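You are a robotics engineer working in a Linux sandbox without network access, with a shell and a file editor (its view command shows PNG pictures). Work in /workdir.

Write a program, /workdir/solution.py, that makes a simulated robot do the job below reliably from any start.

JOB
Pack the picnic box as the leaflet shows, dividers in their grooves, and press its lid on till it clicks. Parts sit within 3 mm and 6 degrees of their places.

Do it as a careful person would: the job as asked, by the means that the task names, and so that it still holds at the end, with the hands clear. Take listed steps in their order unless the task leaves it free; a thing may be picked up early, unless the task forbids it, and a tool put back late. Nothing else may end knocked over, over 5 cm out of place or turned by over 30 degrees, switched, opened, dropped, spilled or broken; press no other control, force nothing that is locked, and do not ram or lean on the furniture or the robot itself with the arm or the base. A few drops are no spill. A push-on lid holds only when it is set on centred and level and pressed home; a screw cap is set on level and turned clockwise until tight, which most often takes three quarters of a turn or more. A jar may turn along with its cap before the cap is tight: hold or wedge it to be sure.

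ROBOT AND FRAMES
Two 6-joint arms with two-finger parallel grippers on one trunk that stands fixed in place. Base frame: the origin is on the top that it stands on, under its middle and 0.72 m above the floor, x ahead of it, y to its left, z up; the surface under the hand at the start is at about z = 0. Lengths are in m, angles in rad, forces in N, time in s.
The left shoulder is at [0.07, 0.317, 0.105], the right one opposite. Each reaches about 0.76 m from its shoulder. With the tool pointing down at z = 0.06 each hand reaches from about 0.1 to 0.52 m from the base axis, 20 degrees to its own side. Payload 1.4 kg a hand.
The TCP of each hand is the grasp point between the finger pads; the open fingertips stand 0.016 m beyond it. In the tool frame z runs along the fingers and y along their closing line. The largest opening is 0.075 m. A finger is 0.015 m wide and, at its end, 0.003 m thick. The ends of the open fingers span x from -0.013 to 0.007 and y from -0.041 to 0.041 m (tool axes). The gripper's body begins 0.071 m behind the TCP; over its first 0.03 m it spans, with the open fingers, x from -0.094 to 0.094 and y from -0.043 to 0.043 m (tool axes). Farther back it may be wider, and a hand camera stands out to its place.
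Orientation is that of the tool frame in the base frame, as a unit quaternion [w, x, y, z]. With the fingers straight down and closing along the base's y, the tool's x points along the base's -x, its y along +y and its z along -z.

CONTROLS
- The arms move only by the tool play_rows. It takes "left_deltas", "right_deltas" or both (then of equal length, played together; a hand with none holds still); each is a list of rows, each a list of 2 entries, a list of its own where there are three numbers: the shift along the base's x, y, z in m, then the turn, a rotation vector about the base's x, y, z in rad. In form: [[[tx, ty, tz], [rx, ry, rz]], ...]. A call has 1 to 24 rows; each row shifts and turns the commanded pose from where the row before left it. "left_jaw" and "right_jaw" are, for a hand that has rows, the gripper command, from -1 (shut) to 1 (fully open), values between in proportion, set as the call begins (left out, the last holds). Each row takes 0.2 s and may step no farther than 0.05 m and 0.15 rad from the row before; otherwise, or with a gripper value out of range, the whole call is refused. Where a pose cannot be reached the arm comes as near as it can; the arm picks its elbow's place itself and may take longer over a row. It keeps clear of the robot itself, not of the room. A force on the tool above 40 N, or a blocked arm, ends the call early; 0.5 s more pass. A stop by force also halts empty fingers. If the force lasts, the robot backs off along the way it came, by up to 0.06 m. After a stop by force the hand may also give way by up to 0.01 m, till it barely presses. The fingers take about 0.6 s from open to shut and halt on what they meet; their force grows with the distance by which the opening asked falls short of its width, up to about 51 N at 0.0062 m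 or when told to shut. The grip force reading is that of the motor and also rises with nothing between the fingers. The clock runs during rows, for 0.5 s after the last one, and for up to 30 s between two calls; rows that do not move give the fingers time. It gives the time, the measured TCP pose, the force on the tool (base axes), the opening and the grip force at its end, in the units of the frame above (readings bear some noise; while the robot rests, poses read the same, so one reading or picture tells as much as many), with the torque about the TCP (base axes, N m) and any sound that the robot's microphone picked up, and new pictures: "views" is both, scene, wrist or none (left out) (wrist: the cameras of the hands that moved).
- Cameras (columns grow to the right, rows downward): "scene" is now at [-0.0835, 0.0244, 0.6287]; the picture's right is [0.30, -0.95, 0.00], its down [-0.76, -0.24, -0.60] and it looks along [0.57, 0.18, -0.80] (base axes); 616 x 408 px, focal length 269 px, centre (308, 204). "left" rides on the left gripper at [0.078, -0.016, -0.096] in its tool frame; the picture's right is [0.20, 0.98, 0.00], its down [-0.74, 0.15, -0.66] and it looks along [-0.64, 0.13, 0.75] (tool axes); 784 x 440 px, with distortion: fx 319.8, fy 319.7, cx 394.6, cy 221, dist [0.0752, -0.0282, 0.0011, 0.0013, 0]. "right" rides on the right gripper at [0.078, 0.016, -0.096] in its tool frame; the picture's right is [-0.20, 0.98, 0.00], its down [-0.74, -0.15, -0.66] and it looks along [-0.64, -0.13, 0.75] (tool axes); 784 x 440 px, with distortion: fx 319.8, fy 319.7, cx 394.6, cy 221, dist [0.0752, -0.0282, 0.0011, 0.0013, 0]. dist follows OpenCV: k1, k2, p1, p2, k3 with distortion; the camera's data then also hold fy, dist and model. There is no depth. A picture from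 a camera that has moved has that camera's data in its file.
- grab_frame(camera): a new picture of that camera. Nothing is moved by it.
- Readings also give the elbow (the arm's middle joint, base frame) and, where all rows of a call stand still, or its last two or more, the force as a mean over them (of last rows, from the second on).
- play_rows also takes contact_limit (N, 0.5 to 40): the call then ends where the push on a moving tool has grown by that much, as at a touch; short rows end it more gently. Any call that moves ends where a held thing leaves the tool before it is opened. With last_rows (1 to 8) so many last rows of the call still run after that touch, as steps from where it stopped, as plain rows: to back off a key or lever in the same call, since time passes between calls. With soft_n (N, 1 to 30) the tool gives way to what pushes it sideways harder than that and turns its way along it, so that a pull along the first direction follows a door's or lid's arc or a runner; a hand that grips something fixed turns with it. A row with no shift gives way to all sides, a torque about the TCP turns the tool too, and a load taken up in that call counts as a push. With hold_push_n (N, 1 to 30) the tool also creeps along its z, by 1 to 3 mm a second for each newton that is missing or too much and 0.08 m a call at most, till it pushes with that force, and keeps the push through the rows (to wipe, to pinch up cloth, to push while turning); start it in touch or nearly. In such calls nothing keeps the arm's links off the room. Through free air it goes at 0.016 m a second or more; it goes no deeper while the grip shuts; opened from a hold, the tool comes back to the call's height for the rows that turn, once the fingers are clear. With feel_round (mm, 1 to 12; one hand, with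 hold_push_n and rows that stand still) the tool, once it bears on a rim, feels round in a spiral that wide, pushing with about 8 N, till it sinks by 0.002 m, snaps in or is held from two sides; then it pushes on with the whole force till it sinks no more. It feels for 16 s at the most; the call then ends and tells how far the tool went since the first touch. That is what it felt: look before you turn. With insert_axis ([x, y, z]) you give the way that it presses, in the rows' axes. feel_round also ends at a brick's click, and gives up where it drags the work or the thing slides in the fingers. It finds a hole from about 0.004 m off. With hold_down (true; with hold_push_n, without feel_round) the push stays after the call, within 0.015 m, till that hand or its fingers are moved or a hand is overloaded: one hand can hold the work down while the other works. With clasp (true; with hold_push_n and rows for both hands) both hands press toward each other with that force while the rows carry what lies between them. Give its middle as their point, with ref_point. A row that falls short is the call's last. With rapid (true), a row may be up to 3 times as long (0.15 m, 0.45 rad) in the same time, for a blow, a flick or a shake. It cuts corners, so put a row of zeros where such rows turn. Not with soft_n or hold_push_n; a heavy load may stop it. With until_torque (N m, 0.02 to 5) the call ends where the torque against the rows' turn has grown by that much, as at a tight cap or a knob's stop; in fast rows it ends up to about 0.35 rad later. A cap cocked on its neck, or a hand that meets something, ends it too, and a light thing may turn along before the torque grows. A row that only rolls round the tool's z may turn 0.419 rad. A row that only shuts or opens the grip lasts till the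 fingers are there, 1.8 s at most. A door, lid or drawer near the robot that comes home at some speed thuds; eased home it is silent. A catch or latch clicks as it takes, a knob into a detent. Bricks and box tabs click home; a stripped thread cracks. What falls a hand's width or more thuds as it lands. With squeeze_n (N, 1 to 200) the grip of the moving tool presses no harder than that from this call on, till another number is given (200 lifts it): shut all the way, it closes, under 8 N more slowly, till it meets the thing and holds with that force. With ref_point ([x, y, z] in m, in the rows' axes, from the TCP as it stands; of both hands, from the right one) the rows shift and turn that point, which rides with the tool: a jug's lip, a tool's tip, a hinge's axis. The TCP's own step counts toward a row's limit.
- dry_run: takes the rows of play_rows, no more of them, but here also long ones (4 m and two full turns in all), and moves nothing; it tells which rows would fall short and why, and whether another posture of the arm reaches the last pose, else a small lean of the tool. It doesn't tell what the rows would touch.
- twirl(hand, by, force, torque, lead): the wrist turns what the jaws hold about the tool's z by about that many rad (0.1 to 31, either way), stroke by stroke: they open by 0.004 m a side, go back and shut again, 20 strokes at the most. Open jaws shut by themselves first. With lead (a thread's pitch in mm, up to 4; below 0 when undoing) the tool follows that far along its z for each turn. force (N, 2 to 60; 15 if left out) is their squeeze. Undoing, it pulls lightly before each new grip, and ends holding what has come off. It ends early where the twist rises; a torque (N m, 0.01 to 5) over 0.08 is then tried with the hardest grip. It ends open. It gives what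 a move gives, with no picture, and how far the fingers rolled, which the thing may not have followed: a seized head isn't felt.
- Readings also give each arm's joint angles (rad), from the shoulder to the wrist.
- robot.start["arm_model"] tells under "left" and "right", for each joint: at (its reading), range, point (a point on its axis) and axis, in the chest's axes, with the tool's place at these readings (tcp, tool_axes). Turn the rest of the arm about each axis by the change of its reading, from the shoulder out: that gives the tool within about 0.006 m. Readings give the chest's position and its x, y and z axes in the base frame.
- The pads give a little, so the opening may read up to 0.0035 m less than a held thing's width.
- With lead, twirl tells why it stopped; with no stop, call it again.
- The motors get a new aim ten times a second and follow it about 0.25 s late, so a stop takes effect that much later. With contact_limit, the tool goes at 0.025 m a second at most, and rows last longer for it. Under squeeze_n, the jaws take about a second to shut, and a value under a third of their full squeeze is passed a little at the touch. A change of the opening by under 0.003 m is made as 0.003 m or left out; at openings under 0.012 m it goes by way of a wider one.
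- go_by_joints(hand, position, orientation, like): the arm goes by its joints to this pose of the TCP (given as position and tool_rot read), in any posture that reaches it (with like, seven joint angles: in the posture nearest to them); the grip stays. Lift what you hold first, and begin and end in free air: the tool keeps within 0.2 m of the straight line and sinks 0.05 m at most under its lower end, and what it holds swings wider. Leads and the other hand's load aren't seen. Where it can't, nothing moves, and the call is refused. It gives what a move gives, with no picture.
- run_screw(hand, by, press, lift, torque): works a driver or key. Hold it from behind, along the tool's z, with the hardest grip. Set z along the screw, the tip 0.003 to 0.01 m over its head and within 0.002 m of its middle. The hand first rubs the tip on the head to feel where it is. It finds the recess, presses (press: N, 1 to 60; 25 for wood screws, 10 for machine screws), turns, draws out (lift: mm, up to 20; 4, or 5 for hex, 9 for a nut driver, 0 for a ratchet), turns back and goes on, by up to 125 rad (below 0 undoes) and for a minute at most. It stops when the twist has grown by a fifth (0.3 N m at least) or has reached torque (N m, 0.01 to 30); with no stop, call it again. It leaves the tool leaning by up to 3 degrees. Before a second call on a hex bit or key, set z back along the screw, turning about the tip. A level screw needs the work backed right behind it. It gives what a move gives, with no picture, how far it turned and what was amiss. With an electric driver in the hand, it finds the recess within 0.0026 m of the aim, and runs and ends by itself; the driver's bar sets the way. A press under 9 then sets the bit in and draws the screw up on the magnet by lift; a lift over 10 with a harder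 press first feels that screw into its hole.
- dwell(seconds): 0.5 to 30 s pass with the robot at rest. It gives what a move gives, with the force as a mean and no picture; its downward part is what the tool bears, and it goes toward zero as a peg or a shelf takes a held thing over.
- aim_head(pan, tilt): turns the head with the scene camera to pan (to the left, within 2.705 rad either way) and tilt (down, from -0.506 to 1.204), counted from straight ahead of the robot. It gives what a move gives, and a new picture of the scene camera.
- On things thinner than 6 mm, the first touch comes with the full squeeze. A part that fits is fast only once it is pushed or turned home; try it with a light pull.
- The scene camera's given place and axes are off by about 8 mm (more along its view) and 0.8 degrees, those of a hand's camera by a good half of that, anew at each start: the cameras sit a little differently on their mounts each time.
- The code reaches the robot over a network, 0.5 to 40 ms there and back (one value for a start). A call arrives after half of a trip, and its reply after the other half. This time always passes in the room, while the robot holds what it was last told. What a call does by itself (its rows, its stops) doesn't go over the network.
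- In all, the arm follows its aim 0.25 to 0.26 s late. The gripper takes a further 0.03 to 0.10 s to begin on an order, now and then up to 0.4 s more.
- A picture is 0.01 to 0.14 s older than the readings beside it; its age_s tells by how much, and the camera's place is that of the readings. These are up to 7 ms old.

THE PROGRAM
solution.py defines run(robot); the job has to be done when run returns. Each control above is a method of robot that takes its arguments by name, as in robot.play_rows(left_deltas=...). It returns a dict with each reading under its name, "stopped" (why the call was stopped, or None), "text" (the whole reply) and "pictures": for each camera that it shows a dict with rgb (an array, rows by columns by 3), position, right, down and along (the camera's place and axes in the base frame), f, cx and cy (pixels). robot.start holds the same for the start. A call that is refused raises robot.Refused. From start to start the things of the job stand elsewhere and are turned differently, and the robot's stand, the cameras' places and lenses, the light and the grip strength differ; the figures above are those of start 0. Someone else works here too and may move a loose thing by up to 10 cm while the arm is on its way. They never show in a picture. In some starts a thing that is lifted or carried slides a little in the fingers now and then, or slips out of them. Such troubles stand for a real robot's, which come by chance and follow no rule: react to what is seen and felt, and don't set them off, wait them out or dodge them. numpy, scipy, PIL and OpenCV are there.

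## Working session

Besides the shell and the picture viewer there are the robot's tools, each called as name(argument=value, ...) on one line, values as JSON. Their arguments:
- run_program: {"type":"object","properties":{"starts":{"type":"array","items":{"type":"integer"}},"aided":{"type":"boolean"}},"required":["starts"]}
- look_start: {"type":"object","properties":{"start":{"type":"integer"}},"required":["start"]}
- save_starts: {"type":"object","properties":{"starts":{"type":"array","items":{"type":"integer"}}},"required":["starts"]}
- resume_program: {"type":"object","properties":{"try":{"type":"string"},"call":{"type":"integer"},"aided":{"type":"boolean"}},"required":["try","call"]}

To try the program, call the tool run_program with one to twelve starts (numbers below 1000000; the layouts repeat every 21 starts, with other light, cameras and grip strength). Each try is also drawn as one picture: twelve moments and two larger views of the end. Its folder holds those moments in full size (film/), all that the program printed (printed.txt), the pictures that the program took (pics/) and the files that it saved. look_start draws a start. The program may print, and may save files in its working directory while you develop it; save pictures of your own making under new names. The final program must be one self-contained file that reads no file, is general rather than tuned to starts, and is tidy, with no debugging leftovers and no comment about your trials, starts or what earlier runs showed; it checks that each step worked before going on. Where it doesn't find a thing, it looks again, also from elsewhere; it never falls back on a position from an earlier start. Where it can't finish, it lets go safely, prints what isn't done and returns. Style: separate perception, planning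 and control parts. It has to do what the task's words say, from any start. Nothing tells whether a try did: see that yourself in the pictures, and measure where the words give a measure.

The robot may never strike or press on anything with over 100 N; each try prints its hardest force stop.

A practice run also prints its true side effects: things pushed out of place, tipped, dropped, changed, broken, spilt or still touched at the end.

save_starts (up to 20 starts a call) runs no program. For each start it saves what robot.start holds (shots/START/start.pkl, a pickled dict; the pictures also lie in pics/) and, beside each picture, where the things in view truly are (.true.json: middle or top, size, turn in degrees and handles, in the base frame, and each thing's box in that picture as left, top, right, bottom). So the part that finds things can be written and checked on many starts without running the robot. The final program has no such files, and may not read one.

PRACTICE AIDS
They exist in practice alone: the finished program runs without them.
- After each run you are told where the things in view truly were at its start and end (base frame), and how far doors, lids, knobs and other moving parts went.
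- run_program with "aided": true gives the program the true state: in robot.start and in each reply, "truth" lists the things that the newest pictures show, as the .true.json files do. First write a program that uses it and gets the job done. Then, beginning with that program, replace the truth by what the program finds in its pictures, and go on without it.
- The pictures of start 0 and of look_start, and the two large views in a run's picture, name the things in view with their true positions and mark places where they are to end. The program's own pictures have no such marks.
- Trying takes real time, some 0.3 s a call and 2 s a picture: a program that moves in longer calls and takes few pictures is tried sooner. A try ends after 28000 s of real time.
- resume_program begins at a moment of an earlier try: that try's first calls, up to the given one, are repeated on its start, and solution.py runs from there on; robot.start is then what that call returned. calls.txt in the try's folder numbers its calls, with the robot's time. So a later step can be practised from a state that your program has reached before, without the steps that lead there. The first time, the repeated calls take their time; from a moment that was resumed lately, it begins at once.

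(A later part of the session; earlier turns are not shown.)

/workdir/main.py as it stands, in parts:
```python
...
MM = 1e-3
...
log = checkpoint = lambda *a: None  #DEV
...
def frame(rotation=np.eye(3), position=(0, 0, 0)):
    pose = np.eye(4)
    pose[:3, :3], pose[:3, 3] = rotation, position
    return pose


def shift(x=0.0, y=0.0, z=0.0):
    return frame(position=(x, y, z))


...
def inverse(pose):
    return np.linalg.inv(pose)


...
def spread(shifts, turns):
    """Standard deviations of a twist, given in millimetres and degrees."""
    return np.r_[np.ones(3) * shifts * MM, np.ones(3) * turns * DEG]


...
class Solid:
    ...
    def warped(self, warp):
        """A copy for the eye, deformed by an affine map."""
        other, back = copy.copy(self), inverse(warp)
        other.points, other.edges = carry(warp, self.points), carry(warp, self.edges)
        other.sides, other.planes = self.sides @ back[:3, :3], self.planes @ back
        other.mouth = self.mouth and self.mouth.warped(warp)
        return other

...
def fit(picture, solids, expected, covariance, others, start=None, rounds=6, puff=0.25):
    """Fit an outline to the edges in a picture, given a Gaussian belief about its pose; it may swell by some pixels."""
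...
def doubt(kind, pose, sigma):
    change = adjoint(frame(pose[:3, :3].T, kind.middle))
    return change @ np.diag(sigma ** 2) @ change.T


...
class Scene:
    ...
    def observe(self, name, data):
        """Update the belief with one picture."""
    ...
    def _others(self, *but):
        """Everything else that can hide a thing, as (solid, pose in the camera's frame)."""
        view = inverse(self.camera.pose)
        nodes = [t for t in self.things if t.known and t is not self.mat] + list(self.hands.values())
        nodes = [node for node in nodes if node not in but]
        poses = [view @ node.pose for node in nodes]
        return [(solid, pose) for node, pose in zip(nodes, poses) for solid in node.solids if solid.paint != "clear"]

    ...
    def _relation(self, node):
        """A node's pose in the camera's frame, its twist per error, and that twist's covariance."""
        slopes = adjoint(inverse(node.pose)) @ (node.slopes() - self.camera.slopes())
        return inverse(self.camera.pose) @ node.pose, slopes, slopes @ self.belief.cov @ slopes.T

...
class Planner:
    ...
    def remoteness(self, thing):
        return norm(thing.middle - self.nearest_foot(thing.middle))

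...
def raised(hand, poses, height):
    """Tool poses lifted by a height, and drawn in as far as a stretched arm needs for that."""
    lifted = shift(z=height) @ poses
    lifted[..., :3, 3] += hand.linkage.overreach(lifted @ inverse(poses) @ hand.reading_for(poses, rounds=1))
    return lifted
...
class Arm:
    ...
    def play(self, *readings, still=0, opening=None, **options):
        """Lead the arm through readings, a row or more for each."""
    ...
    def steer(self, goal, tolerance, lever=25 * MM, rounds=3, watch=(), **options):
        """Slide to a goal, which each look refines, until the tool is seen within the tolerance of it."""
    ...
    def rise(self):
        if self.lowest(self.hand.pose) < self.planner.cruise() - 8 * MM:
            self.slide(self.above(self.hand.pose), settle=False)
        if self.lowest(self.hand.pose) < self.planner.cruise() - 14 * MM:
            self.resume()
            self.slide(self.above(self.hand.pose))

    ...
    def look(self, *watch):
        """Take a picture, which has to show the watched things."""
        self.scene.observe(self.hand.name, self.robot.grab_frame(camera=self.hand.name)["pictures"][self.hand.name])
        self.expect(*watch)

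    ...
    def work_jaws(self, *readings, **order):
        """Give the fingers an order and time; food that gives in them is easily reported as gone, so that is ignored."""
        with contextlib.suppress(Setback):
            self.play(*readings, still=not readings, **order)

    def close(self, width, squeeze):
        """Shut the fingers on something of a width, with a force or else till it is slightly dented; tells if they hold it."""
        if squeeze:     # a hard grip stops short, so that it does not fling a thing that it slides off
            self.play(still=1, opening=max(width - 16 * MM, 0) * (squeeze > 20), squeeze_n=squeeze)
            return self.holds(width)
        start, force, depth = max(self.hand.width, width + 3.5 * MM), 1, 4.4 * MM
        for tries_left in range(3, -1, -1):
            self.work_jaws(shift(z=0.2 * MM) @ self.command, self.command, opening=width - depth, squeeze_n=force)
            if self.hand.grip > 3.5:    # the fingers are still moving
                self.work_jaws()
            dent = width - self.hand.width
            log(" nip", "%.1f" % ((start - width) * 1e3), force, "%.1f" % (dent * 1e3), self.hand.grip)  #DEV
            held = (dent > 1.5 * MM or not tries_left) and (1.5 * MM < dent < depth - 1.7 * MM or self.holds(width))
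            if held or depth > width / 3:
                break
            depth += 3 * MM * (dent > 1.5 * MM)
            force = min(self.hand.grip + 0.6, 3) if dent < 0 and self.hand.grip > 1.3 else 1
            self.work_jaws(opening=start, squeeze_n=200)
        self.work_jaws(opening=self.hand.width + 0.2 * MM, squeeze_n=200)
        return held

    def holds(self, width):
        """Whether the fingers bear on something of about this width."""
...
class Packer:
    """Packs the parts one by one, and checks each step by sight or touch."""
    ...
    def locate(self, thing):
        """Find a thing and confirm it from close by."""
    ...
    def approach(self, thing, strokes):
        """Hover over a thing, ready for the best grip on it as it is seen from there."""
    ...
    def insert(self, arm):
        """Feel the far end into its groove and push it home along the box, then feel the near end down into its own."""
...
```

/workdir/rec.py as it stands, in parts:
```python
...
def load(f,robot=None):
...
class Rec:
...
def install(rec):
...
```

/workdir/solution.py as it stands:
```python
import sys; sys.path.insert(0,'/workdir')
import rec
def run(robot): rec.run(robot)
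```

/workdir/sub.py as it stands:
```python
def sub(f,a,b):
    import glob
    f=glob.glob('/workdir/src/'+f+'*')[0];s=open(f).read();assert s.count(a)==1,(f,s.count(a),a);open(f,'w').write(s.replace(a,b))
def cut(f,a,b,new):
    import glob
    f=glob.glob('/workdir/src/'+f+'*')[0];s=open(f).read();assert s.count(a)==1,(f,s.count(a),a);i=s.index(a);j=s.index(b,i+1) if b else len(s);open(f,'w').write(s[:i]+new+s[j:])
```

```bash
cd /workdir && cat jw.py; python3 jw.py 40.132 112 118; python3 jw.py 40.132 163 183; python3 jw.py 40.132 199 206; sed -n '/omelette/,$p' runs/040_start121/dev.txt | grep -E "pick|nip|holds|SETB|DONE|bring|STOP" | cut -c1-150
```

```text
"""jw.py run first last: jaw commands and readings"""
import sys;from ld import *
a=[int(x) for x in sys.argv[2:]]
for n,nm,kw,q in load(sys.argv[1]):
    if a[0]<=n<=a[1] and nm=='play_rows':
        h='left' if 'left_deltas' in kw else 'right';j=kw.get(h+'_jaw')
        print(n,h[0],len(kw[h+'_deltas']),'ask %.1f'%((j+1)*37.5) if j is not None else '',kw.get('squeeze_n',''),'w %.1f F %.1f'%(q[h+'_grip_width']*1e3,q[h+'_gripper_force']),'z %.0f'%(q[h+'_position'][2]*1e3),(q['stopped'] or '')[:50],q['clock'])
113 l 7   w 46.2 F 0.1 z 30  157.4
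115 l 2 ask 31.3 1 w 33.4 F 1.2 z 30  159.7
116 l 1 ask 33.6 200 w 33.4 F 1.3 z 30  160.4
117 l 8   w 33.4 F 0.7 z 98  162.7
163 l 5   w 46.7 F 0.0 z 40  221.3
165 l 2 ask 31.3 1 w 31.5 F 0.1 z 42 stopped in row 2 (left hand): the held thing left  224.2
166 l 1   w 31.5 F 1.1 z 42  225.0
167 l 1   w 31.5 F 0.2 z 42  225.7
168 l 1 ask 46.7 200 w 46.5 F 0.1 z 42  226.7
169 l 2 ask 28.3 1 w 30.8 F 0.6 z 43  228.7
170 l 1 ask 31.0 200 w 30.8 F 0.9 z 42  229.4
171 l 8   w 30.8 F 1.0 z 110  231.6
173 l 22   w 30.8 F 0.9 z 101  236.7
175 l 7   w 30.8 F 1.3 z 81  239.1
177 l 8   w 30.8 F 0.5 z 52  241.8
179 l 5   w 30.8 F 1.2 z 46  243.8
181 l 2 ask 38.1  w 37.8 F 0.2 z 46  245.9
182 l 5   w 37.8 F 0.0 z 82  247.5
199 l 7   w 45.8 F 0.1 z 36  270.1
201 l 2 ask 31.3 1 w 30.8 F 0.6 z 38 stopped in row 2 (left hand): the held thing left  272.7
202 l 1   w 30.8 F 0.5 z 39  273.5
203 l 1   w 31.0 F 1.0 z 38  274.2
204 l 1 ask 31.0 200 w 31.0 F 0.9 z 38  275.0
205 l 8   w 31.0 F 0.7 z 104  277.1
  10   17.9    37 pick long divider left [0.3 7.2] [302.8  21.5  25.5] tilt 0 True
  19   30.1    63  holds 2.2 2.8 [37.7]
  21   32.1    70 bring room 10.0
  27   40.3    97  holds 2.2 2.8 [33.6]
  30   42.6   107 bring room 5.31791149189528
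  50   70.8   202 DONE long divider 0.09 [ 0.2  0.  -0.1 -0.2  0.1 -0.1]
  53   73.7   208 pick short divider left [0.1 7.6] [274.6  49.5  25.9] tilt 0 True
  62   85.6   234  holds 2.2 2.8 [36.0]
  64   87.5   240 bring room 10.0
  70   98.1   274  holds 2.2 2.8 [33.5]
  73  100.8   285 bring room 10.0
  95  134.0   377 DONE short divider 0.14 [-0.4 -0.1 -0.  -0.   0.   0.1]
  98  137.2   385 pick roll left [ 0.5 10. ] [463.4 458.4  20.9] tilt 10 True
 107  148.4   407  nip 10.5 1 2.3 0.7
 110  151.1   413 bring room 3.5447248664976203
 123  166.4   453 DONE roll 0.18 [-0.4  0.4  0.  -0.4  0.  -0. ]
 123  166.4   453 pick roll left [ 2.5 10. ] [547.7 534.8  21.1] tilt 30 True
 132  177.7   476  nip 10.7 1 2.1 0.9
 135  180.4   481 bring room 0.6521966188904847
 148  196.1   524 DONE roll 0.17 [-0.3  0.4  0.  -0.1 -0.  -0. ]
 148  196.1   525 pick roll left [ 2.6 10. ] [484.  657.5  15.5] tilt 30 True
 161  212.0   558  nip 10.9 1 1.9 1.0
 164  214.9   564 bring room 0.5410068400740798
 177  232.4   609 DONE roll 0.05 [-0.1 -0.1  0.  -0.2  0.  -0. ]
 177  232.4   614 pick roll left [5.8 2.4] [652.  652.7  21.4] tilt 54 False
 188  252.6   651  nip 7.2 1 2.7 1.4
 188  252.6   651  holds 33.0 35.7 [1.4]
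 191  255.5   656 bring room 7.758590678963312
 200  272.2   695 DONE roll inf [-205.4 -165.8   -3.9    0.1    0.1    0. ]
 200  272.2   697 pick roll left [ 1.1 10. ] [411.4 430.6  20.9] tilt 0 True
 210  291.3   724  nip 10.4 1 2.4 1.5
 213  294.2   729 bring room 1.6478489397922638
 225  314.9   770 DONE roll 0.09 [ 0.2  0.1  0.  -0.5 -0.1  0. ]
 228  320.6   779 pick blue cup left [0.1 7.6] [263.1 494.9  11.4] tilt 8 True
 237  330.1   795  holds 46.199999999999996 46.6 [5.9]
 239  332.3   798 bring room 8.502893233785233
 248  343.8   821 DONE blue cup 0.36 [-1.1 -0.   0.  -0.7 -0.8 -0. ]
 248  343.8   822 pick red cup left [0.1 8.4] [202.7 338.4  11.9] tilt 2 True
 257  355.8   840  holds 46.1 46.6 [4.8]
 259  358.0   844 bring room 8.545813934094438
 268  370.5   872 DONE red cup 0.12 [-0.3  0.2  0.1 -0.5  0.5 -0. ]
 268  370.5   873 pick pink cake left [ 0.8 10. ] [140.4  76.9  21.7] tilt 1 True
 277  382.5   894  nip 9.8 1 3.0 0.6
 279  384.0   896  holds 26.200000000000003 29.2 [0.6, 0.2, 0.7]
 281  386.7   900  nip 9.8 1 2.8 0.4
 284  389.4   905 bring room 3.803616019588035
 293  402.1   936 DONE pink cake 0.38 [-1.   0.6  0.  -0.4 -0.1 -0. ]
 293  402.1   936 pick green cake left [ 0.7 10. ] [162.4 193.4  21.6] tilt 1 True
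 303  420.6   968  nip 9.2 1 3.6 1.2
 303  420.6   968  holds 25.6 29.2 [1.2]
 306  423.3   974 bring room 3.991070379155432
 318  443.4  1020 DONE green cake 0.46 [-0.2  1.4 -0.  -0.5 -0.2 -0. ]
 318  443.4  1021 pick omelette right [3.8 4. ] [364.3 -33.4   9.7] tilt 35 False
 329  457.9  1047 STOP stopped in row 2 (right hand): the held thing left the tool; the commanded pose is now the measured one [('stopped in row 2 (ri
 329  457.9  1047  nip 10.8 1 4.8 2.1
 329  457.9  1047  holds 37.400000000000006 42.2 [2.1]
 332  460.8  1053 SETBACK it cannot be set down as it is held
 333  462.0  1055  holds 37.400000000000006 42.2 [2.2]
 334  462.0  1055 bring room 6.3497761888688125
 344  480.8  1098 DONE omelette inf [259.6 -73.7  -3.   -0.5  -0.   58.7]
 344  480.8  1098 pick omelette left [ 0.9 10. ] [121.9 105.   20.5] tilt 15 True
 355  503.0  1138  nip 10.4 1 2.4 2.3
 358  505.7  1144 bring room 6.325212973505424
 369  519.0  1185 DONE omelette 0.14 [ 0.4  0.1  0.  -0.5 -0.1 -0. ]
 380  539.7  1222 pick omelette left [ 0.5 10. ] [243.7  83.8  20.4] tilt 11 True
 389  552.6  1248 STOP stopped in row 2 (left hand): the held thing left the tool; the commanded pose is now the measured one [('stopped in row 2 (lef
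 389  552.6  1248  nip 10.6 1 4.0 0.9
 391  554.1  1251  holds 38.199999999999996 42.2 [0.9, 0.0, 0.2]
 393  557.0  1255  nip 10.6 1 4.8 0.9
 396  559.7  1261 bring room 4.5808117860735456
 407  574.0  1297 DONE omelette 0.58 [ 0.4 -1.7 -0.  -0.4  0.3 -0.4]
 407  574.0  1298 pick bottle left [ 0.3 10. ] [178.4  40.2  26.4] tilt 10 True
 416  588.0  1323  holds 20.299999999999997 20.6 [7.4]
 418  590.0  1327 bring room 4.415893920173739
 429  606.3  1370 DONE bottle 0.45 [-1.2 -0.5  0.  -0.8 -0.2 -0. ]
 435  616.3  1388 pick lid left [6.  3.2] [687.7 480.2  30.8] tilt 54 False
 450  633.5  1427  holds 49.4 50.0 [41.7]
 452  635.5  1432 bring room 2.6600173428051948
 459  647.1  1463 DONE lid inf [-249.   -85.9  -19.2   -0.2    0.1    0.4]
 459  647.1  1463 pick lid left [0.9 4.6] [512.7 477.5  30.7] tilt 20 True
 468  658.0  1484  holds 15.4 16.0 [41.8]
 470  660.0  1489 bring room 4.460628314597273
 485  677.7  1541 DONE lid 0.26 [ 0.   0.5  0.4 -0.4 -0.  -0.2]
```

```bash
cd /workdir && cat > a.py <<'EOF'
import sys;from ld import *
def show(run,a,b,name,near):
    last=None
    for n,nm,kw,q in load(run):
        if a<=n<=b and isinstance(q,dict) and q.get('truth'):
            c=[x for x in q['truth'] if name in x['name']]
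            if c:
                x=c[near] if len(c)>near else c[0]
                print(n,nm,{k:v for k,v in x.items() if k not in('name','box')},q.get('left_grip_width'))
show('40.132',163,170,'roll',0)
show('40.132',181,186,'roll',0)
EOF
python3 a.py | cut -c1-250
```

```text
163 play_rows {'centre': [0.535, 0.62, 0.019], 'size': [0.036, 0.036, 0.03], 'yaw': 166.0, 'tilt': 15, 'foot_top_z': [-0.002, 0.04]} 0.0467
164 grab_frame {'centre': [0.535, 0.62, 0.019], 'size': [0.036, 0.036, 0.03], 'yaw': 166.0, 'tilt': 15, 'foot_top_z': [-0.002, 0.04]} None
165 play_rows {'centre': [0.535, 0.622, 0.018], 'size': [0.036, 0.036, 0.03], 'yaw': 170.0, 'tilt': 18, 'foot_top_z': [-0.004, 0.04]} 0.0315
166 play_rows {'centre': [0.536, 0.621, 0.019], 'size': [0.036, 0.036, 0.03], 'yaw': 170.0, 'tilt': 17, 'foot_top_z': [-0.003, 0.04]} 0.0315
167 play_rows {'centre': [0.536, 0.621, 0.019], 'size': [0.036, 0.036, 0.03], 'yaw': 170.0, 'tilt': 17, 'foot_top_z': [-0.003, 0.04]} 0.0315
168 play_rows {'centre': [0.536, 0.621, 0.019], 'size': [0.036, 0.036, 0.03], 'yaw': 170.0, 'tilt': 17, 'foot_top_z': [-0.003, 0.04]} 0.0465
169 play_rows {'centre': [0.536, 0.62, 0.019], 'size': [0.036, 0.036, 0.03], 'yaw': 170.0, 'tilt': 17, 'foot_top_z': [-0.003, 0.04]} 0.0308
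170 play_rows {'centre': [0.536, 0.62, 0.019], 'size': [0.036, 0.036, 0.03], 'yaw': 170.0, 'tilt': 17, 'foot_top_z': [-0.003, 0.04]} 0.0308
181 play_rows {'centre': [0.411, 0.193, 0.025], 'size': [0.036, 0.036, 0.03], 'yaw': 49.0, 'tilt': 0, 'foot_top_z': [0.01, 0.04]} 0.0378
182 play_rows {'centre': [0.411, 0.193, 0.025], 'size': [0.036, 0.036, 0.03], 'yaw': 49.0, 'tilt': 0, 'foot_top_z': [0.01, 0.04]} 0.0378
183 grab_frame {'centre': [0.411, 0.193, 0.025], 'size': [0.036, 0.036, 0.03], 'yaw': 49.0, 'tilt': 0, 'foot_top_z': [0.01, 0.04]} None
184 dry_run {'centre': [0.411, 0.193, 0.025], 'size': [0.036, 0.036, 0.03], 'yaw': 49.0, 'tilt': 0, 'foot_top_z': [0.01, 0.04]} None
185 play_rows {'centre': [0.411, 0.193, 0.025], 'size': [0.036, 0.036, 0.03], 'yaw': 49.0, 'tilt': 0, 'foot_top_z': [0.01, 0.04]} 0.0378
186 grab_frame {'centre': [0.411, 0.193, 0.025], 'size': [0.036, 0.036, 0.03], 'yaw': 49.0, 'tilt': 0, 'foot_top_z': [0.01, 0.04]} None
```

```bash
cd /workdir && ls -t x_*.py | head -20; for f in $(grep -l "squeeze_n" x_*.py); do echo "== $f"; head -c 1800 $f; done | head -90; grep -n "def close" -A22 src_bak4/f_control.py; ls -d src_bak*; grep -n "def close" -A22 src_bak/f_control.py
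```

```text
x_haul.py
x_drag.py
176:    def close(self, width, squeeze):
177-        """Shut the fingers on something of a width, with a force or else till it is slightly dented; tells if they hold it."""
178-        if squeeze:
179-            self.play(still=1, opening=0, squeeze_n=squeeze)
180-            return self.holds(width)
181-        start, force = self.hand.width, 1
182-        for tries_left in range(4, -1, -1):
183-            self.work_jaws(shift(z=0.2 * MM) @ self.command, self.command, opening=0, squeeze_n=force)
184-            dent = width - self.hand.width
185-            log(" nip", "%.1f" % ((start - width) * 1e3), force, "%.1f" % (dent * 1e3), self.hand.grip)  #DEV
186-            if dent > width / 3:
187-                return False
188-            if (1.5 * MM < dent < 4.6 * MM and self.hand.grip < 3.5) or not tries_left:
189-                break
190-            force = min(self.hand.grip + 0.6, 3) if dent < 0 and self.hand.grip > 1.3 else 1
191-            self.work_jaws(opening=max(start, width + RUN_UPS[0]), squeeze_n=200)
192-        self.work_jaws(opening=self.hand.width + 0.2 * MM, squeeze_n=200)
193-        return dent > 1.5 * MM or self.holds(width)
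194-
195-    def holds(self, width):
196-        """Whether the fingers bear on something of about this width."""
197-        forces = [self.hand.grip]
198-        while np.mean(forces) < 1.2 and len(forces) < 3:
--
226:    def closed(self):
227-        return any(arm.snapped for arm in self.arms.values())
228-
229-    def run(self):
230-        self.scene.observe("scene", self.robot.start["pictures"]["scene"])
231-        self.finish()
232-
233-    def finish(self):
234-        while (thing := self.upcoming()) and self.attempts[thing] < self.ATTEMPTS:
235-            checkpoint(self, thing)  #DEV
236-            self.attempts[thing] += 1
237-            try:
238-                self.advance(thing)
239-            except (Setback, ValueError) as setback:
240-                log("ERROR", __import__("traceback").format_exc()) if isinstance(setback, ValueError) else 0  #DEV
241-                print("Setback with the %s: %s" % (thing.kind.name, setback))
242-                log("SETBACK", setback)  #DEV
243-        self.withdraw()
244-        undone = [t.kind.name for t in self.scene.parts if not t.packed or self.planner.misfit(t) > 1]
245-        undone += ["lid"] * (not self.closed)
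246-        print("Not done: " + ", ".join(undone) if undone else "The box is packed and its lid has clicked home.")
247-
248-    def leeway(self, thing):
src_bak1
src_bak2
src_bak3
src_bak4grep: src_bak/f_control.py: No such file or directory
```

```bash
cd /workdir && cat > x_nip.py <<'EOF'
import sys; sys.path.insert(0,'/workdir')
import rec,numpy as np,itertools
import main as M
from main import *
def run(robot):
    r=rec.Rec(robot);log=rec.install(r);pk=M.Packer(r);sc=pk.scene;pl=pk.planner
    sc.observe('scene',r.start['pictures']['scene']);pk.locate(sc.box)
    def shape(t):
        pose=sc._relation(t)[0];oth=sc._others(t);axis=(inverse(t.pose)@arm.hand.pose)[:3,1];res=[]
        for f in (1,.96,.92,.88,.84,.8):
            warp=frame(np.eye(3)+(f-1)*np.outer(axis,axis),t.kind.middle)
            m=fit(sc.picture,[s.warped(warp@shift(*-t.kind.middle)) for s in t.kind.solids],pose,doubt(t.kind,np.eye(4),spread(1,1)),oth)
            res.append((m.snugness if m else -9,f))
        return max(res)[1]
    things=[t for t in sc.parts if not t.kind.squeeze and t.known and pl.remoteness(t)<.6]
    for t in things:
      try:
        pk.locate(t)
        arm,move=pk.approach(t,None);h=arm.hand
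        arm.steer(lambda: raised(arm.hand, t.pose @ move.tool, 25*MM), 3 * MM, watch=[t], opening=move.opening)
        arm.steer(lambda: t.pose @ move.tool, 1.8 * MM)
        W=move.width
        def order(d,sq,still=2):
            try: arm.play(still=still,opening=W-d*MM,squeeze_n=sq)
            except Setback as e: return '!'
            return ''
        def read():
            F=[h.grip]
            for _ in range(3): arm.work_jaws();F.append(h.grip)
            return '%.1f F%.1f'%((W-h.width)*1e3,np.mean(F))
        for seq in ([(-1,200),(2.2,200)],[(-1,200),(2.2,200)],[(2.2,200)],[(2.4,1)],[(0,200),(3.2,200)]):
            s=''
            for d,sq in seq: s+=' %g/%g:'%(d,sq)+order(d,sq);s+=read() if d>0 else '%.1f'%((W-h.width)*1e3)
            order(-10.5,200);arm.look()
            log('NIP',t.kind.name,'%.1f'%(W*1e3),s,'shape',shape(t))
        arm.rise()
      except Setback as e: log('NIP fail',e);arm.rise()
EOF
cat x_nip.py > solution.py; cat rec.py | sed -n 1,100p
```

```text
"""dev recorder: logs calls, snapshots the scene before each observe, checkpoints the packer."""
import pickle,io,os,time,sys,numpy as np
import main as M,cv2
cv2.setNumThreads(1)
np.set_printoptions(linewidth=200,suppress=True,precision=1)
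SHARED={n:v for n,v in vars(M).items() if isinstance(v,(M.Kind,M.Solid))}
for n,v in list(SHARED.items()):
    if isinstance(v,M.Kind):
        SHARED[n+'.solids']=v.solids
IDS={id(v):n for n,v in SHARED.items()}
class P(pickle.Pickler):
    def persistent_id(s,o):
        if id(o) in IDS: return IDS[id(o)]
        if isinstance(o,Rec): return 'robot'
        if isinstance(o,(M.Picture,M.Match)): return 'none'
class U(pickle.Unpickler):
    robot=None
    def persistent_load(s,k): return s.robot if k=='robot' else None if k=='none' else SHARED[k]
def save(o,f):
    with open(f,'wb') as h: P(h,4).dump(o)
def load(f,robot=None):
    u=U(open(f,'rb'));u.robot=robot;o=u.load()
    sc=o[0] if isinstance(o,tuple) else o.scene
    for h in sc.hands.values(): h.solids=M.finger_solids(h.width)
    for t in sc.things:
        t.solids=t.kind.solids;t.__dict__.setdefault('reversal',0.);t.__dict__.setdefault('handled',t.parent is not None)
    if not hasattr(sc,'trunk'): sc.trunk=M.Thing(sc.belief,M.TRUNK);sc.trunk.put(np.eye(4),M.spread(20,.01));sc.things.append(sc.trunk)
    sc.__dict__.setdefault('hints',{});sc.__dict__.setdefault('unsearched',np.ones(len(M.AROUND_MAT)))
    return o
EVENTS=('take','leave','jostle','lose','refute')
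class Abort(Exception): pass
class Rec:
    setbacks=0;limit=99;calls=99999
    def __init__(s,robot,n=0):
        s.r=robot;s.start=robot.start;s.Refused=robot.Refused;s.n=n;s.clock=0;s.depth=0;os.makedirs('snap',exist_ok=True);s.f=open('log.pkl','wb');s.truth=robot.start.get('truth');s.keep('start',{},robot.start)
    def keep(s,name,kw,r):
        q={k:v for k,v in r.items() if k!='pictures'};pickle.dump((s.n,name,kw,q),s.f);s.f.flush();s.clock=r.get('clock',s.clock);s.truth=r.get('truth',s.truth)
    def __getattr__(s,name):
        def call(**kw):
            r=getattr(s.r,name)(**kw);s.n+=1;s.keep(name,kw,r);return r
        return call
def install(rec):
    out=open('dev.txt','w');t0=time.time()
    def log(*a):
        print(f'{rec.n:4d} {rec.clock:6.1f} {time.time()-t0:5.0f}',*a,file=out,flush=True)
        rec.setbacks+=a[0]=='SETBACK'
        if a[0]=='=== ' and (rec.setbacks>=rec.limit or rec.n>rec.calls): raise Abort
    M.log=log
    obs=M.Scene.observe
    def observe(sc,name,data):
        save((sc,name,data,rec.truth),f'snap/{rec.n:04d}{name[0]}.pkl');t=time.process_time();obs(sc,name,data)
        log('  look',name,f'{time.process_time()-t:.1f}s',' | '.join(f'{k[:16]} {m.support:.2f}/{m.count}' if m else k for k,m in sc.fits if m or k=='WIDE'))
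    M.Scene.observe=observe
    for nm in EVENTS:
        def wrap(nm,f):
            def g(sc,*a):
                rec.depth+=1
                if rec.depth==1: pickle.dump((rec.n,'event',nm,[('T',sc.things.index(x)) if isinstance(x,M.Thing) else ('H',x.name) if isinstance(x,M.Hand) else ('V',x) for x in a]),rec.f)
                try: return f(sc,*a)
                finally: rec.depth-=1
            return g
        if hasattr(M.Scene,nm): setattr(M.Scene,nm,wrap(nm,getattr(M.Scene,nm)))
    def checkpoint(pk,thing):
        log('=== ',thing.kind.name);save(pk,f'snap/cp{rec.n:04d}.pkl')
    M.checkpoint=checkpoint
    return log
def start_no():
    import re
    for p in [os.getcwd()]+list(os.environ.values()):
        m=re.search(r'start(\d+)',p)
        if m: return int(m[1])
def run(robot,resume=None,only=None,limit=9,calls=900):
    rec=Rec(robot,int(resume[-8:-4]) if resume else 0);rec.limit=limit;rec.calls=calls;log=install(rec)
    try:
        if resume:
            pk=load(resume,rec);pk.finish()
        elif only is not None:
            pk=M.Packer(rec);pk.reviewed=True;pk.reviews=9;M.Packer.review=lambda s: s.locate(s.scene.box)
            for t in pk.scene.parts: t.packed=not any(k in t.kind.name for k in only)
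            pk.run()
        else: M.run(rec)
    except Abort: print('ABORT')
    finally: log('end')
```

run_program(starts=[132,121], aided=true)

```text
start 132: the program ran to its end; ended at 343 s after 325 calls; force stops 0; side effects: picnic roll1 broken; picnic roll3 broken; picnic roll4 broken; picnic cake1 broken; picnic cake2 broken; picnic egg1 broken; picture: runs/041_start132/film.png
truly, at the start (base frame, m): seaweed rice roll middle [0.535, 0.62, 0.019], turned 166.0 degrees; long divider middle [0.297, 0.021, 0.026], turned -135.0 degrees; short divider middle [0.269, 0.049, 0.026], turned -135.0 degrees; sauce bottle middle [0.198, 0.041, 0.026], turned -72.0 degrees; seaweed rice roll middle [0.569, 0.74, 0.015], turned 125.0 degrees; seaweed rice roll middle [0.541, 0.534, 0.021], turned -135.0 degrees; seaweed rice roll middle [0.368, 0.587, 0.015], turned 153.0 degrees; fluted cup middle [0.456, 0.414, 0.017], turned 22.0 degrees; rice cake middle [0.296, 0.303, 0.022], turned -9.0 degrees; fluted cup middle [0.242, 0.385, 0.011], turned 114.0 degrees; rice cake middle [0.136, 0.078, 0.022], turned 153.0 degrees; omelette slice middle [0.242, 0.171, 0.021], turned -19.0 degrees; omelette slice middle [0.152, 0.004, 0.019], turned -179.0 degrees; snap lid middle [0.654, 0.463, 0.031], turned -135.0 degrees; flags drawer middle [0.437, -0.414, 0.042], slid to 0.0 (shut 0.0, open 0.22); candles drawer middle [0.437, -0.414, -0.098], slid to 0.0 (shut 0.0, open 0.22)
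truly, at the end (base frame, m): long divider middle [0.297, 0.021, 0.026], turned -135.0 degrees; short divider middle [0.269, 0.049, 0.026], turned -135.0 degrees; sauce bottle middle [0.198, 0.041, 0.026], turned -72.0 degrees; fluted cup middle [0.389, 0.4, 0.017], turned 21.0 degrees; rice cake middle [0.296, 0.302, 0.022], turned -9.0 degrees; fluted cup middle [0.242, 0.385, 0.011], turned 114.0 degrees; rice cake middle [0.137, 0.078, 0.022], turned 153.0 degrees; omelette slice middle [0.241, 0.171, 0.021], turned -18.0 degrees; omelette slice middle [0.152, 0.004, 0.019], turned -179.0 degrees; snap lid middle [0.654, 0.463, 0.031], turned -135.0 degrees; picnic box middle [0.395, 0.239, 0.019], turned -135.0 degrees; picnic lunch kit board middle [0.438, 0.297, 0.009], turned -135.0 degrees; cupcake middle [0.532, -0.409, 0.192]; flags drawer middle [0.437, -0.414, 0.042], slid to 0.0 (shut 0.0, open 0.22); cake plate middle [0.556, -0.433, 0.176], turned -45.0 degrees; cupcake middle [0.581, -0.457, 0.192]
truly, parts that move: flags drawer slides from 0 (shut) to 220 (open) mm: 0 at the start, 0 to 0 on the way, 0 at the end; candles drawer slides from 0 (shut) to 220 (open) mm: 0 at the start, 0 to 0 on the way, 0 at the end

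start 121: the program ran to its end; ended at 299 s after 279 calls; force stops 0; side effects: picnic roll3 broken; picnic roll4 broken; picnic cake2 broken; picture: runs/041_start121/film.png
truly, at the start (base frame, m): seaweed rice roll middle [0.479, 0.656, 0.015], turned -109.0 degrees; long divider middle [0.297, 0.021, 0.026], turned -135.0 degrees; short divider middle [0.269, 0.049, 0.026], turned -135.0 degrees; sauce bottle middle [0.175, 0.038, 0.026], turned 83.0 degrees; seaweed rice roll middle [0.646, 0.651, 0.021], turned -86.0 degrees; seaweed rice roll middle [0.541, 0.534, 0.021], turned -135.0 degrees; seaweed rice roll middle [0.457, 0.458, 0.021], turned -137.0 degrees; fluted cup middle [0.262, 0.496, 0.011], turned 84.0 degrees; rice cake middle [0.136, 0.075, 0.022], turned -172.0 degrees; fluted cup middle [0.198, 0.337, 0.011], turned 29.0 degrees; rice cake middle [0.158, 0.191, 0.022], turned 119.0 degrees; omelette slice middle [0.357, -0.035, 0.01], turned -59.0 degrees; omelette slice middle [0.24, 0.082, 0.021], turned -28.0 degrees; snap lid middle [0.684, 0.477, 0.031], turned 135.0 degrees; flags drawer middle [0.437, -0.414, 0.042], slid to 0.0 (shut 0.0, open 0.22); cupcake middle [0.532, -0.409, 0.192]
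truly, at the end (base frame, m): seaweed rice roll middle [0.479, 0.657, 0.015], turned -108.0 degrees; long divider middle [0.297, 0.021, 0.026], turned -135.0 degrees; short divider middle [0.269, 0.049, 0.026], turned -135.0 degrees; sauce bottle middle [0.175, 0.038, 0.026], turned 83.0 degrees; seaweed rice roll middle [0.646, 0.651, 0.021], turned -86.0 degrees; seaweed rice roll middle [0.541, 0.534, 0.021], turned -139.0 degrees; seaweed rice roll middle [0.456, 0.458, 0.021], turned -134.0 degrees; fluted cup middle [0.262, 0.496, 0.011], turned 84.0 degrees; rice cake middle [0.136, 0.075, 0.022], turned -172.0 degrees; fluted cup middle [0.198, 0.337, 0.011], turned 29.0 degrees; rice cake middle [0.158, 0.191, 0.022], turned 119.0 degrees; omelette slice middle [0.357, -0.035, 0.01], turned -148.0 degrees; omelette slice middle [0.24, 0.082, 0.021], turned -28.0 degrees; snap lid middle [0.684, 0.477, 0.031], turned 135.0 degrees; picnic lunch leaflet middle [0.623, 0.086, 0.133], turned -135.0 degrees; picnic box middle [0.395, 0.239, 0.019], turned -135.0 degrees
truly, parts that move: flags drawer slides from 0 (shut) to 220 (open) mm: 0 at the start, 0 to 0 on the way, 0 at the end
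```

```bash
cd /workdir && grep -h NIP runs/041_start132/dev.txt runs/041_start121/dev.txt | cut -c18-150
```

```text
 NIP roll 35.7  -1/200:-1.3 2.2/200:3.6 F2.0 shape 1
 NIP roll 35.7  -1/200:-1.3 2.2/200:2.4 F1.1 shape 1
 NIP roll 35.7  2.2/200:2.1 F1.9 shape 1
 NIP roll 35.7  2.4/1:1.9 F1.1 shape 1
 NIP roll 35.7  0/200:0.0 3.2/200:!3.6 F2.2 shape 1
 NIP roll 35.7  -1/200:-1.5 2.2/200:!2.3 F1.4 shape 1
 NIP roll 35.7  -1/200:-0.8 2.2/200:3.8 F2.2 shape 1
 NIP roll 35.7  2.2/200:!3.2 F1.9 shape 1
 NIP roll 35.7  2.4/1:1.9 F0.7 shape 1
 NIP roll 35.7  0/200:-0.2 3.2/200:3.0 F0.4 shape 1
 NIP roll 35.7  -1/200:-1.0 2.2/200:!3.0 F1.6 shape 1
 NIP roll 35.7  -1/200:-1.0 2.2/200:!3.6 F1.7 shape 1
 NIP roll 35.7  2.2/200:!2.3 F0.8 shape 1
 NIP roll 35.7  2.4/1:2.1 F1.0 shape 1
 NIP roll 35.7  0/200:0.0 3.2/200:2.8 F1.0 shape 0.96
 NIP pink cake 29.8  -1/200:-1.0 2.2/200:!3.4 F1.8 shape 1
 NIP pink cake 29.8  -1/200:-0.8 2.2/200:!3.2 F1.7 shape 1
 NIP pink cake 29.8  2.2/200:!3.6 F1.9 shape 1
 NIP pink cake 29.8  2.4/1:2.2 F1.1 shape 1
 NIP pink cake 29.8  0/200:0.2 3.2/200:3.4 F6.4 shape 0.88
 NIP green cake 29.8  -1/200:-0.6 2.2/200:!2.1 F1.3 shape 1
 NIP green cake 29.8  -1/200:-1.0 2.2/200:!3.8 F2.0 shape 1
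 NIP green cake 29.8  2.2/200:!2.4 F1.3 shape 1
 NIP green cake 29.8  2.4/1:2.2 F0.8 shape 1
 NIP green cake 29.8  0/200:0.2 3.2/200:3.0 F0.1 shape 0.96
 NIP omelette 42.2  -1/200:-0.6 2.2/200:1.9 F2.6 shape 1
 NIP omelette 42.2  -1/200:-1.1 2.2/200:4.0 F1.8 shape 1
 NIP omelette 42.2  2.2/200:3.1 F1.8 shape 1
 NIP omelette 42.2  2.4/1:1.7 F2.2 shape 1
 NIP omelette 42.2  0/200:-0.2 3.2/200:4.6 F2.1 shape 1
 NIP omelette 42.2  -1/200:-1.3 2.2/200:2.5 F0.9 shape 1
 NIP omelette 42.2  -1/200:-0.6 2.2/200:3.4 F1.3 shape 1
 NIP omelette 42.2  2.2/200:2.1 F0.8 shape 1
 NIP omelette 42.2  2.4/1:2.1 F0.9 shape 1
 NIP omelette 42.2  0/200:0.0 3.2/200:3.4 F2.2 shape 1
 NIP roll 35.7  -1/200:-1.3 2.2/200:3.9 F2.2 shape 1
 NIP roll 35.7  -1/200:-1.3 2.2/200:2.1 F0.5 shape 0.92
 NIP roll 35.7  2.2/200:2.1 F0.1 shape 0.92
 NIP roll 35.7  2.4/1:2.1 F0.0 shape 0.92
 NIP roll 35.7  0/200:0.2 3.2/200:3.1 F0.2 shape 0.92
 NIP roll 35.7  -1/200:-0.9 2.2/200:!3.4 F1.6 shape 1
 NIP roll 35.7  -1/200:-0.6 2.2/200:3.5 F1.8 shape 1
 NIP roll 35.7  2.2/200:2.4 F1.3 shape 1
 NIP roll 35.7  2.4/1:2.3 F0.9 shape 1
 NIP roll 35.7  0/200:0.2 3.2/200:3.1 F0.1 shape 0.92
 NIP roll 35.7  -1/200:-0.9 2.2/200:3.4 F1.5 shape 1
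 NIP roll 35.7  -1/200:-0.6 2.2/200:2.3 F1.0 shape 1
 NIP roll 35.7  2.2/200:2.3 F0.0 shape 0.96
 NIP roll 35.7  2.4/1:2.3 F0.0 shape 0.96
 NIP roll 35.7  0/200:0.2 3.2/200:3.1 F1.5 shape 0.96
 NIP pink cake 29.5  -1/200:-1.2 2.2/200:4.1 F2.2 shape 1
 NIP pink cake 29.5  -1/200:-1.1 2.2/200:4.1 F1.8 shape 1
 NIP pink cake 29.5  2.2/200:2.5 F0.0 shape 0.92
 NIP pink cake 29.5  2.4/1:2.5 F0.0 shape 0.92
 NIP pink cake 29.5  0/200:0.4 3.2/200:3.3 F0.2 shape 0.92
 NIP green cake 29.3  -1/200:-0.9 2.2/200:1.9 F0.6 shape 1
 NIP green cake 29.3  -1/200:-0.9 2.2/200:2.1 F0.0 shape 0.96
 NIP green cake 29.3  2.2/200:2.1 F0.1 shape 0.96
 NIP green cake 29.3  2.4/1:2.1 F0.1 shape 0.96
 NIP green cake 29.3  0/200:0.2 3.2/200:3.1 F0.0 shape 0.96
 NIP omelette 42.2  -1/200:-0.8 2.2/200:2.0 F0.1 shape 0.92
 NIP omelette 42.2  -1/200:-0.8 2.2/200:2.0 F0.5 shape 0.92
 NIP omelette 42.2  2.2/200:2.0 F0.1 shape 0.92
 NIP omelette 42.2  2.4/1:2.0 F0.1 shape 0.92
 NIP omelette 42.2  0/200:0.0 3.2/200:3.0 F0.3 shape 0.92
 NIP fail it was something else
```

```bash
cd /workdir; grep -h " nip" runs/03[56]_start*/dev.txt | awk '$8>3{print}' | head; cat > e.py <<'EOF'
from sub import *
cut('f','''        start, force, depth = max(self.hand.width, width + 3.5 * MM), 1, 4.4 * MM''','''    def holds(self, width):''','''        start, force = max(self.hand.width, width + RUN_UPS[0]), 1
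        for tries_left in range(3, -1, -1):
            self.work_jaws(shift(z=0.2 * MM) @ self.command, self.command, opening=0, squeeze_n=force)
            dent = width - self.hand.width
            log(" nip", "%.1f" % ((start - width) * 1e3), force, "%.1f" % (dent * 1e3), self.hand.grip)  #DEV
            if dent > 1.5 * MM or not tries_left:
                break
            force = min(self.hand.grip + 0.6, 3) if dent < 0 and self.hand.grip > 1.3 else 1
            self.work_jaws(opening=start, squeeze_n=200)
        self.work_jaws(opening=self.hand.width + 0.2 * MM, squeeze_n=200)     # left shut, they would creep on
        return 1.5 * MM < dent < width / 3 or self.holds(width)

''')
EOF
python3 e.py; sed -n '/pink cake left/,$p' runs/040_start109/dev.txt | head -75 | cut -c1-190
```

```text
 420  584.4  1390  nip 10.2 1 5.1 3.2
 353  518.0  1215  nip 4.6 1 6.0 3.3
 198  278.2   727  nip 10.7 1 5.5 5.5
 299  418.1  1037  nip 10.7 1 5.5 3.7
 297  405.2   961  nip 10.8 1 6.0 3.3
 299  407.9   965  nip 10.8 1 5.6 3.1
 167  234.7   621  nip 10.3 1 6.0 6.0
 386  525.6  1297  nip 7.5 1 6.6 3.2
 388  528.7  1302  nip 7.5 1 6.8 4.5
 390  531.7  1307  nip 7.5 1 4.8 14.4
 330  449.9  1133 pick pink cake left [1.6 1.9] [148.1 358.   15.1] tilt 15 True
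 332  453.8  1137    travel [ 0.   1.4  0.3  4.7  6.1 -9.9]
 333  453.8  1139   look left 0.3s mat 0.78/145 | pink cake 0.00/42 | green cake 0.35/37 | omelette 1.00/36
 333  453.8  1139 SETBACK the pink cake is not where it was
 333  453.8  1139 ===  pink cake
 334  455.2  1141   look scene 0.1s trunk 0.87/30
 335  455.2  1142 BARRED left hand would fall short: row 2, 3, 4, 5 (row 2: the arm would meet the robot's body; short by 0.009 m and 0.07 rad; another pos
 336  455.2  1142 BARRED left hand would fall short: row 3, 4, 5 (row 3: the arm would meet the robot's body; short by 0.008 m and 0.087 rad; another postu
 338  459.2  1148    travel [ 0.1  0.3  1.2 -7.4 -4.2  6.2]
 339  459.2  1151   look left 0.5s mat 0.92/97 | box 0.94/171 | short divider 0.85/48 | pink cake found  0.85/40
 339  459.2  1152 pick pink cake left [ 0.7 10. ] [217.3 377.5  15.4] tilt 1 True
 341  463.1  1157    travel [ 0.5  0.9  0.4  2.6 -2.  -9.5]
 342  463.1  1159   look left 0.5s mat 0.85/134 | box 0.93/267 | long divider 0.94/66 | short divider 0.98/45 | pink cake 0.96/45 | omelette 1.00/48
 344  466.9  1165    slide [ 0.6 -0.1  0.1  0.1  0.1  1.4] [-1.1 -1.  -0.5]
 345  466.9  1167   look left 0.6s mat 0.92/101 | box 0.91/268 | long divider 0.96/74 | short divider 0.98/48 | pink cake 0.87/53 | omelette 1.00/25
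 345  466.9  1167    miss [-1.   0.1  0.1 -1.7 -6.5 -8.3]
 346  469.2  1170    slide [-0.8  0.1  0.3 -0.9 -1.9  4.3] [-1.6  0.3  0.5]
 347  469.2  1172   look left 0.3s mat 1.00/105 | box 0.90/251 | long divider 0.94/70 | short divider 0.98/49 | pink cake 0.93/58
 347  469.2  1172    miss [ 1.  -0.2 -0.3  3.6 -2.6  2. ]
 348  471.3  1176  nip 9.8 1 3.2 0.4
 350  472.7  1179  holds 26.0 29.2 [0.4, 0.4, 0.4]
 352  475.3  1184  nip 9.8 1 3.0 1.0
 354  478.2  1189    slide [-0.8  0.5 -1.4  6.  -1.6 -1.9] [-1.9 -0.7 -1.5]
 355  478.2  1190 bring room 5.34250308502357
 356  482.0  1196    travel [-0.8  0.9  0.3 -1.7  1.5  4.5]
 357  482.0  1199   look left 0.3s mat 0.99/137 | box 0.99/321 | long divider 1.00/99 | short divider 0.97/77 | pink cake 0.93/43 | lid 0.95/164
 357  482.0  1199    entry [0. 0. 0.]
 358  484.1  1204    slide [ 0.7  1.   0.5 -1.  -0.1  1.5] [2.4 0.3 0. ]
 359  484.1  1206   look left 0.3s mat 0.98/133 | box 0.99/349 | long divider 1.00/113 | short divider 0.98/83 | pink cake 0.93/42 | lid 0.97/147
 359  484.1  1206    miss [-0.6  0.1 -0.4 -1.3 -2.  -1.3]
 360  486.6  1211    slide [ 0.7  0.3  1.  -1.4 -1.3 -2.9] [-0.6 -0.4 -0.5]
 361  486.6  1214   look left 0.6s mat 1.00/119 | box 0.93/407 | long divider 1.00/149 | short divider 0.92/93 | pink cake 0.88/34 | lid 0.96/117
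 361  486.6  1214    miss [-0.6 -0.7 -1.   1.3  1.6 -0.1]
 362  488.8  1219    slide [-0.  -0.7 -0.6 -1.3  1.3 -1.5] [-0.5  0.4 -0.9]
 363  488.8  1221   look left 0.6s mat 1.00/120 | box 0.93/415 | long divider 1.00/154 | short divider 0.94/94 | pink cake 0.90/30 | lid 0.96/112
 363  488.8  1221    miss [ 0.2  0.1  0.7  1.  -1.5 -3. ]
 365  491.8  1227    slide [ 0.4  0.8 -0.6  4.   7.5  0.1] [-0.5  0.4 -1.4]
 366  491.8  1229   look left 0.3s mat 0.98/128 | box 0.98/380 | long divider 0.99/118 | short divider 0.97/86 | pink cake 1.00/37 | lid 0.95/142
 366  491.8  1229 DONE pink cake 0.22 [ 0.3  0.6  0.1 -0.1 -0.3  0. ]
 366  491.8  1229 ===  pink cake
 366  491.8  1229 PACKED pink cake 0.22
 366  491.8  1229 ===  green cake
 366  491.8  1230 pick green cake left [ 0.7 10. ] [ 96.2 168.2  19.5] tilt 4 True
 369  502.6  1247    travel [-0.4  0.1 -1.   6.6  1.1 -9.6]
 370  502.6  1249   look left 0.2s mat 0.99/101 | WIDE | green cake 0.94/47 | omelette 1.00/36
 372  506.2  1256    slide [ 0.2  0.1  1.  -0.5  2.3  0.3] [ 0.4  0.4 -0.7]
 373  506.2  1257   look left 0.3s mat 1.00/107 | green cake 0.88/52 | omelette 1.00/23 | bottle 0.85/27
 373  506.2  1257    miss [  0.6   3.2   0.8 -62.1   3.6  21.5]
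 374  508.2  1260    slide [-0.3 -0.2 -0.5  1.6 -3.6  2.5] [ 1.1 -0.7 -0.5]
 375  508.2  1263   look left 0.3s mat 1.00/106 | green cake 0.90/59 | omelette 1.00/17 | bottle 0.91/23
 375  508.2  1263    miss [  0.5   0.3   1.7 -19.6   5.3 -14.4]
 376  510.2  1266  nip 10.1 1 2.7 1.5
 376  510.2  1266  holds 26.5 29.2 [1.5]
 378  513.1  1272    slide [ 0.1 -1.1 -0.1 -6.7 -2.8 -0.1] [ 0.6  1.3 -1.2]
 379  513.1  1272 bring room 2.972759890034142
 380  516.3  1279    travel [ 1.2 -1.2 -2.5 -6.2  3.7 -3.2]
 381  516.3  1282   look left 0.7s mat 1.00/141 | box 0.94/395 | long divider 0.98/83 | short divider 1.00/46 | green cake 0.86/44 | omelette 1.00/45
 381  516.3  1282    entry [0. 0. 0.]
 382  518.8  1286    slide [-0.5  0.4  0.   0.9  2.1  2.4] [ 0.1  0.4 -0.3]
 383  518.8  1288   look left 0.4s mat 1.00/125 | box 0.96/387 | long divider 0.98/89 | short divider 1.00/47 | green cake 0.82/44 | omelette 0.98/47
 383  518.8  1288    miss [ 0.5 -0.4 -0.1 -0.2 -0.7 -3.5]
 384  521.4  1292    slide [-0.6 -0.3  0.5 -2.5 -2.6 -0.8] [ 0.   0.9 -0.7]
 385  521.4  1296   look left 0.7s mat 0.99/101 | box 0.95/410 | long divider 0.96/82 | short divider 1.00/33 | green cake 0.80/35 | omelette 0.98/45
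 385  521.4  1296    miss [ 0.1 -0.2 -0.3  2.3 -1.4  0.4]
 387  524.3  1301    slide [ 0.2 -0.1 -0.3  0.   0.3 -0. ] [-1.1  1.1  0.1]
 388  524.3  1304   look left 0.7s mat 1.00/123 | box 0.96/434 | long divider 0.99/97 | short divider 0.95/61 | green cake 0.88/41 | omelette 1.00/47
 388  524.3  1304 DONE green cake 0.20 [ 0.  -0.6  0.  -0.4 -0.   0. ]
 388  524.3  1304 ===  green cake
 388  524.3  1304 PACKED green cake 0.20
 388  524.3  1304 ===  omelette
 388  524.3  1304 pick omelette left [0.6 6.2] [251.7 180.1  20.3] tilt 15 True
 390  527.8  1307    travel [-2.9  0.5 -1.8 -0.9  3.2  2.4]
 391  527.8  1310   look left 0.7s mat 0.99/135 | box 0.92/253 | long divider 0.95/20 | short divider 0.68/40 | omelette 1.00/54 | omelette 0.87/45
 393  530.5  1313    slide [ 0.6 -0.6  1.6  0.9  1.6  2.1] [-1.1  0.9 -0.2]
 394  530.5  1315   look left 0.6s mat 1.00/89 | box 0.94/226 | long divider 0.83/35 | short divider 0.70/37 | omelette 1.00/61 | omelette 0.94/50
```

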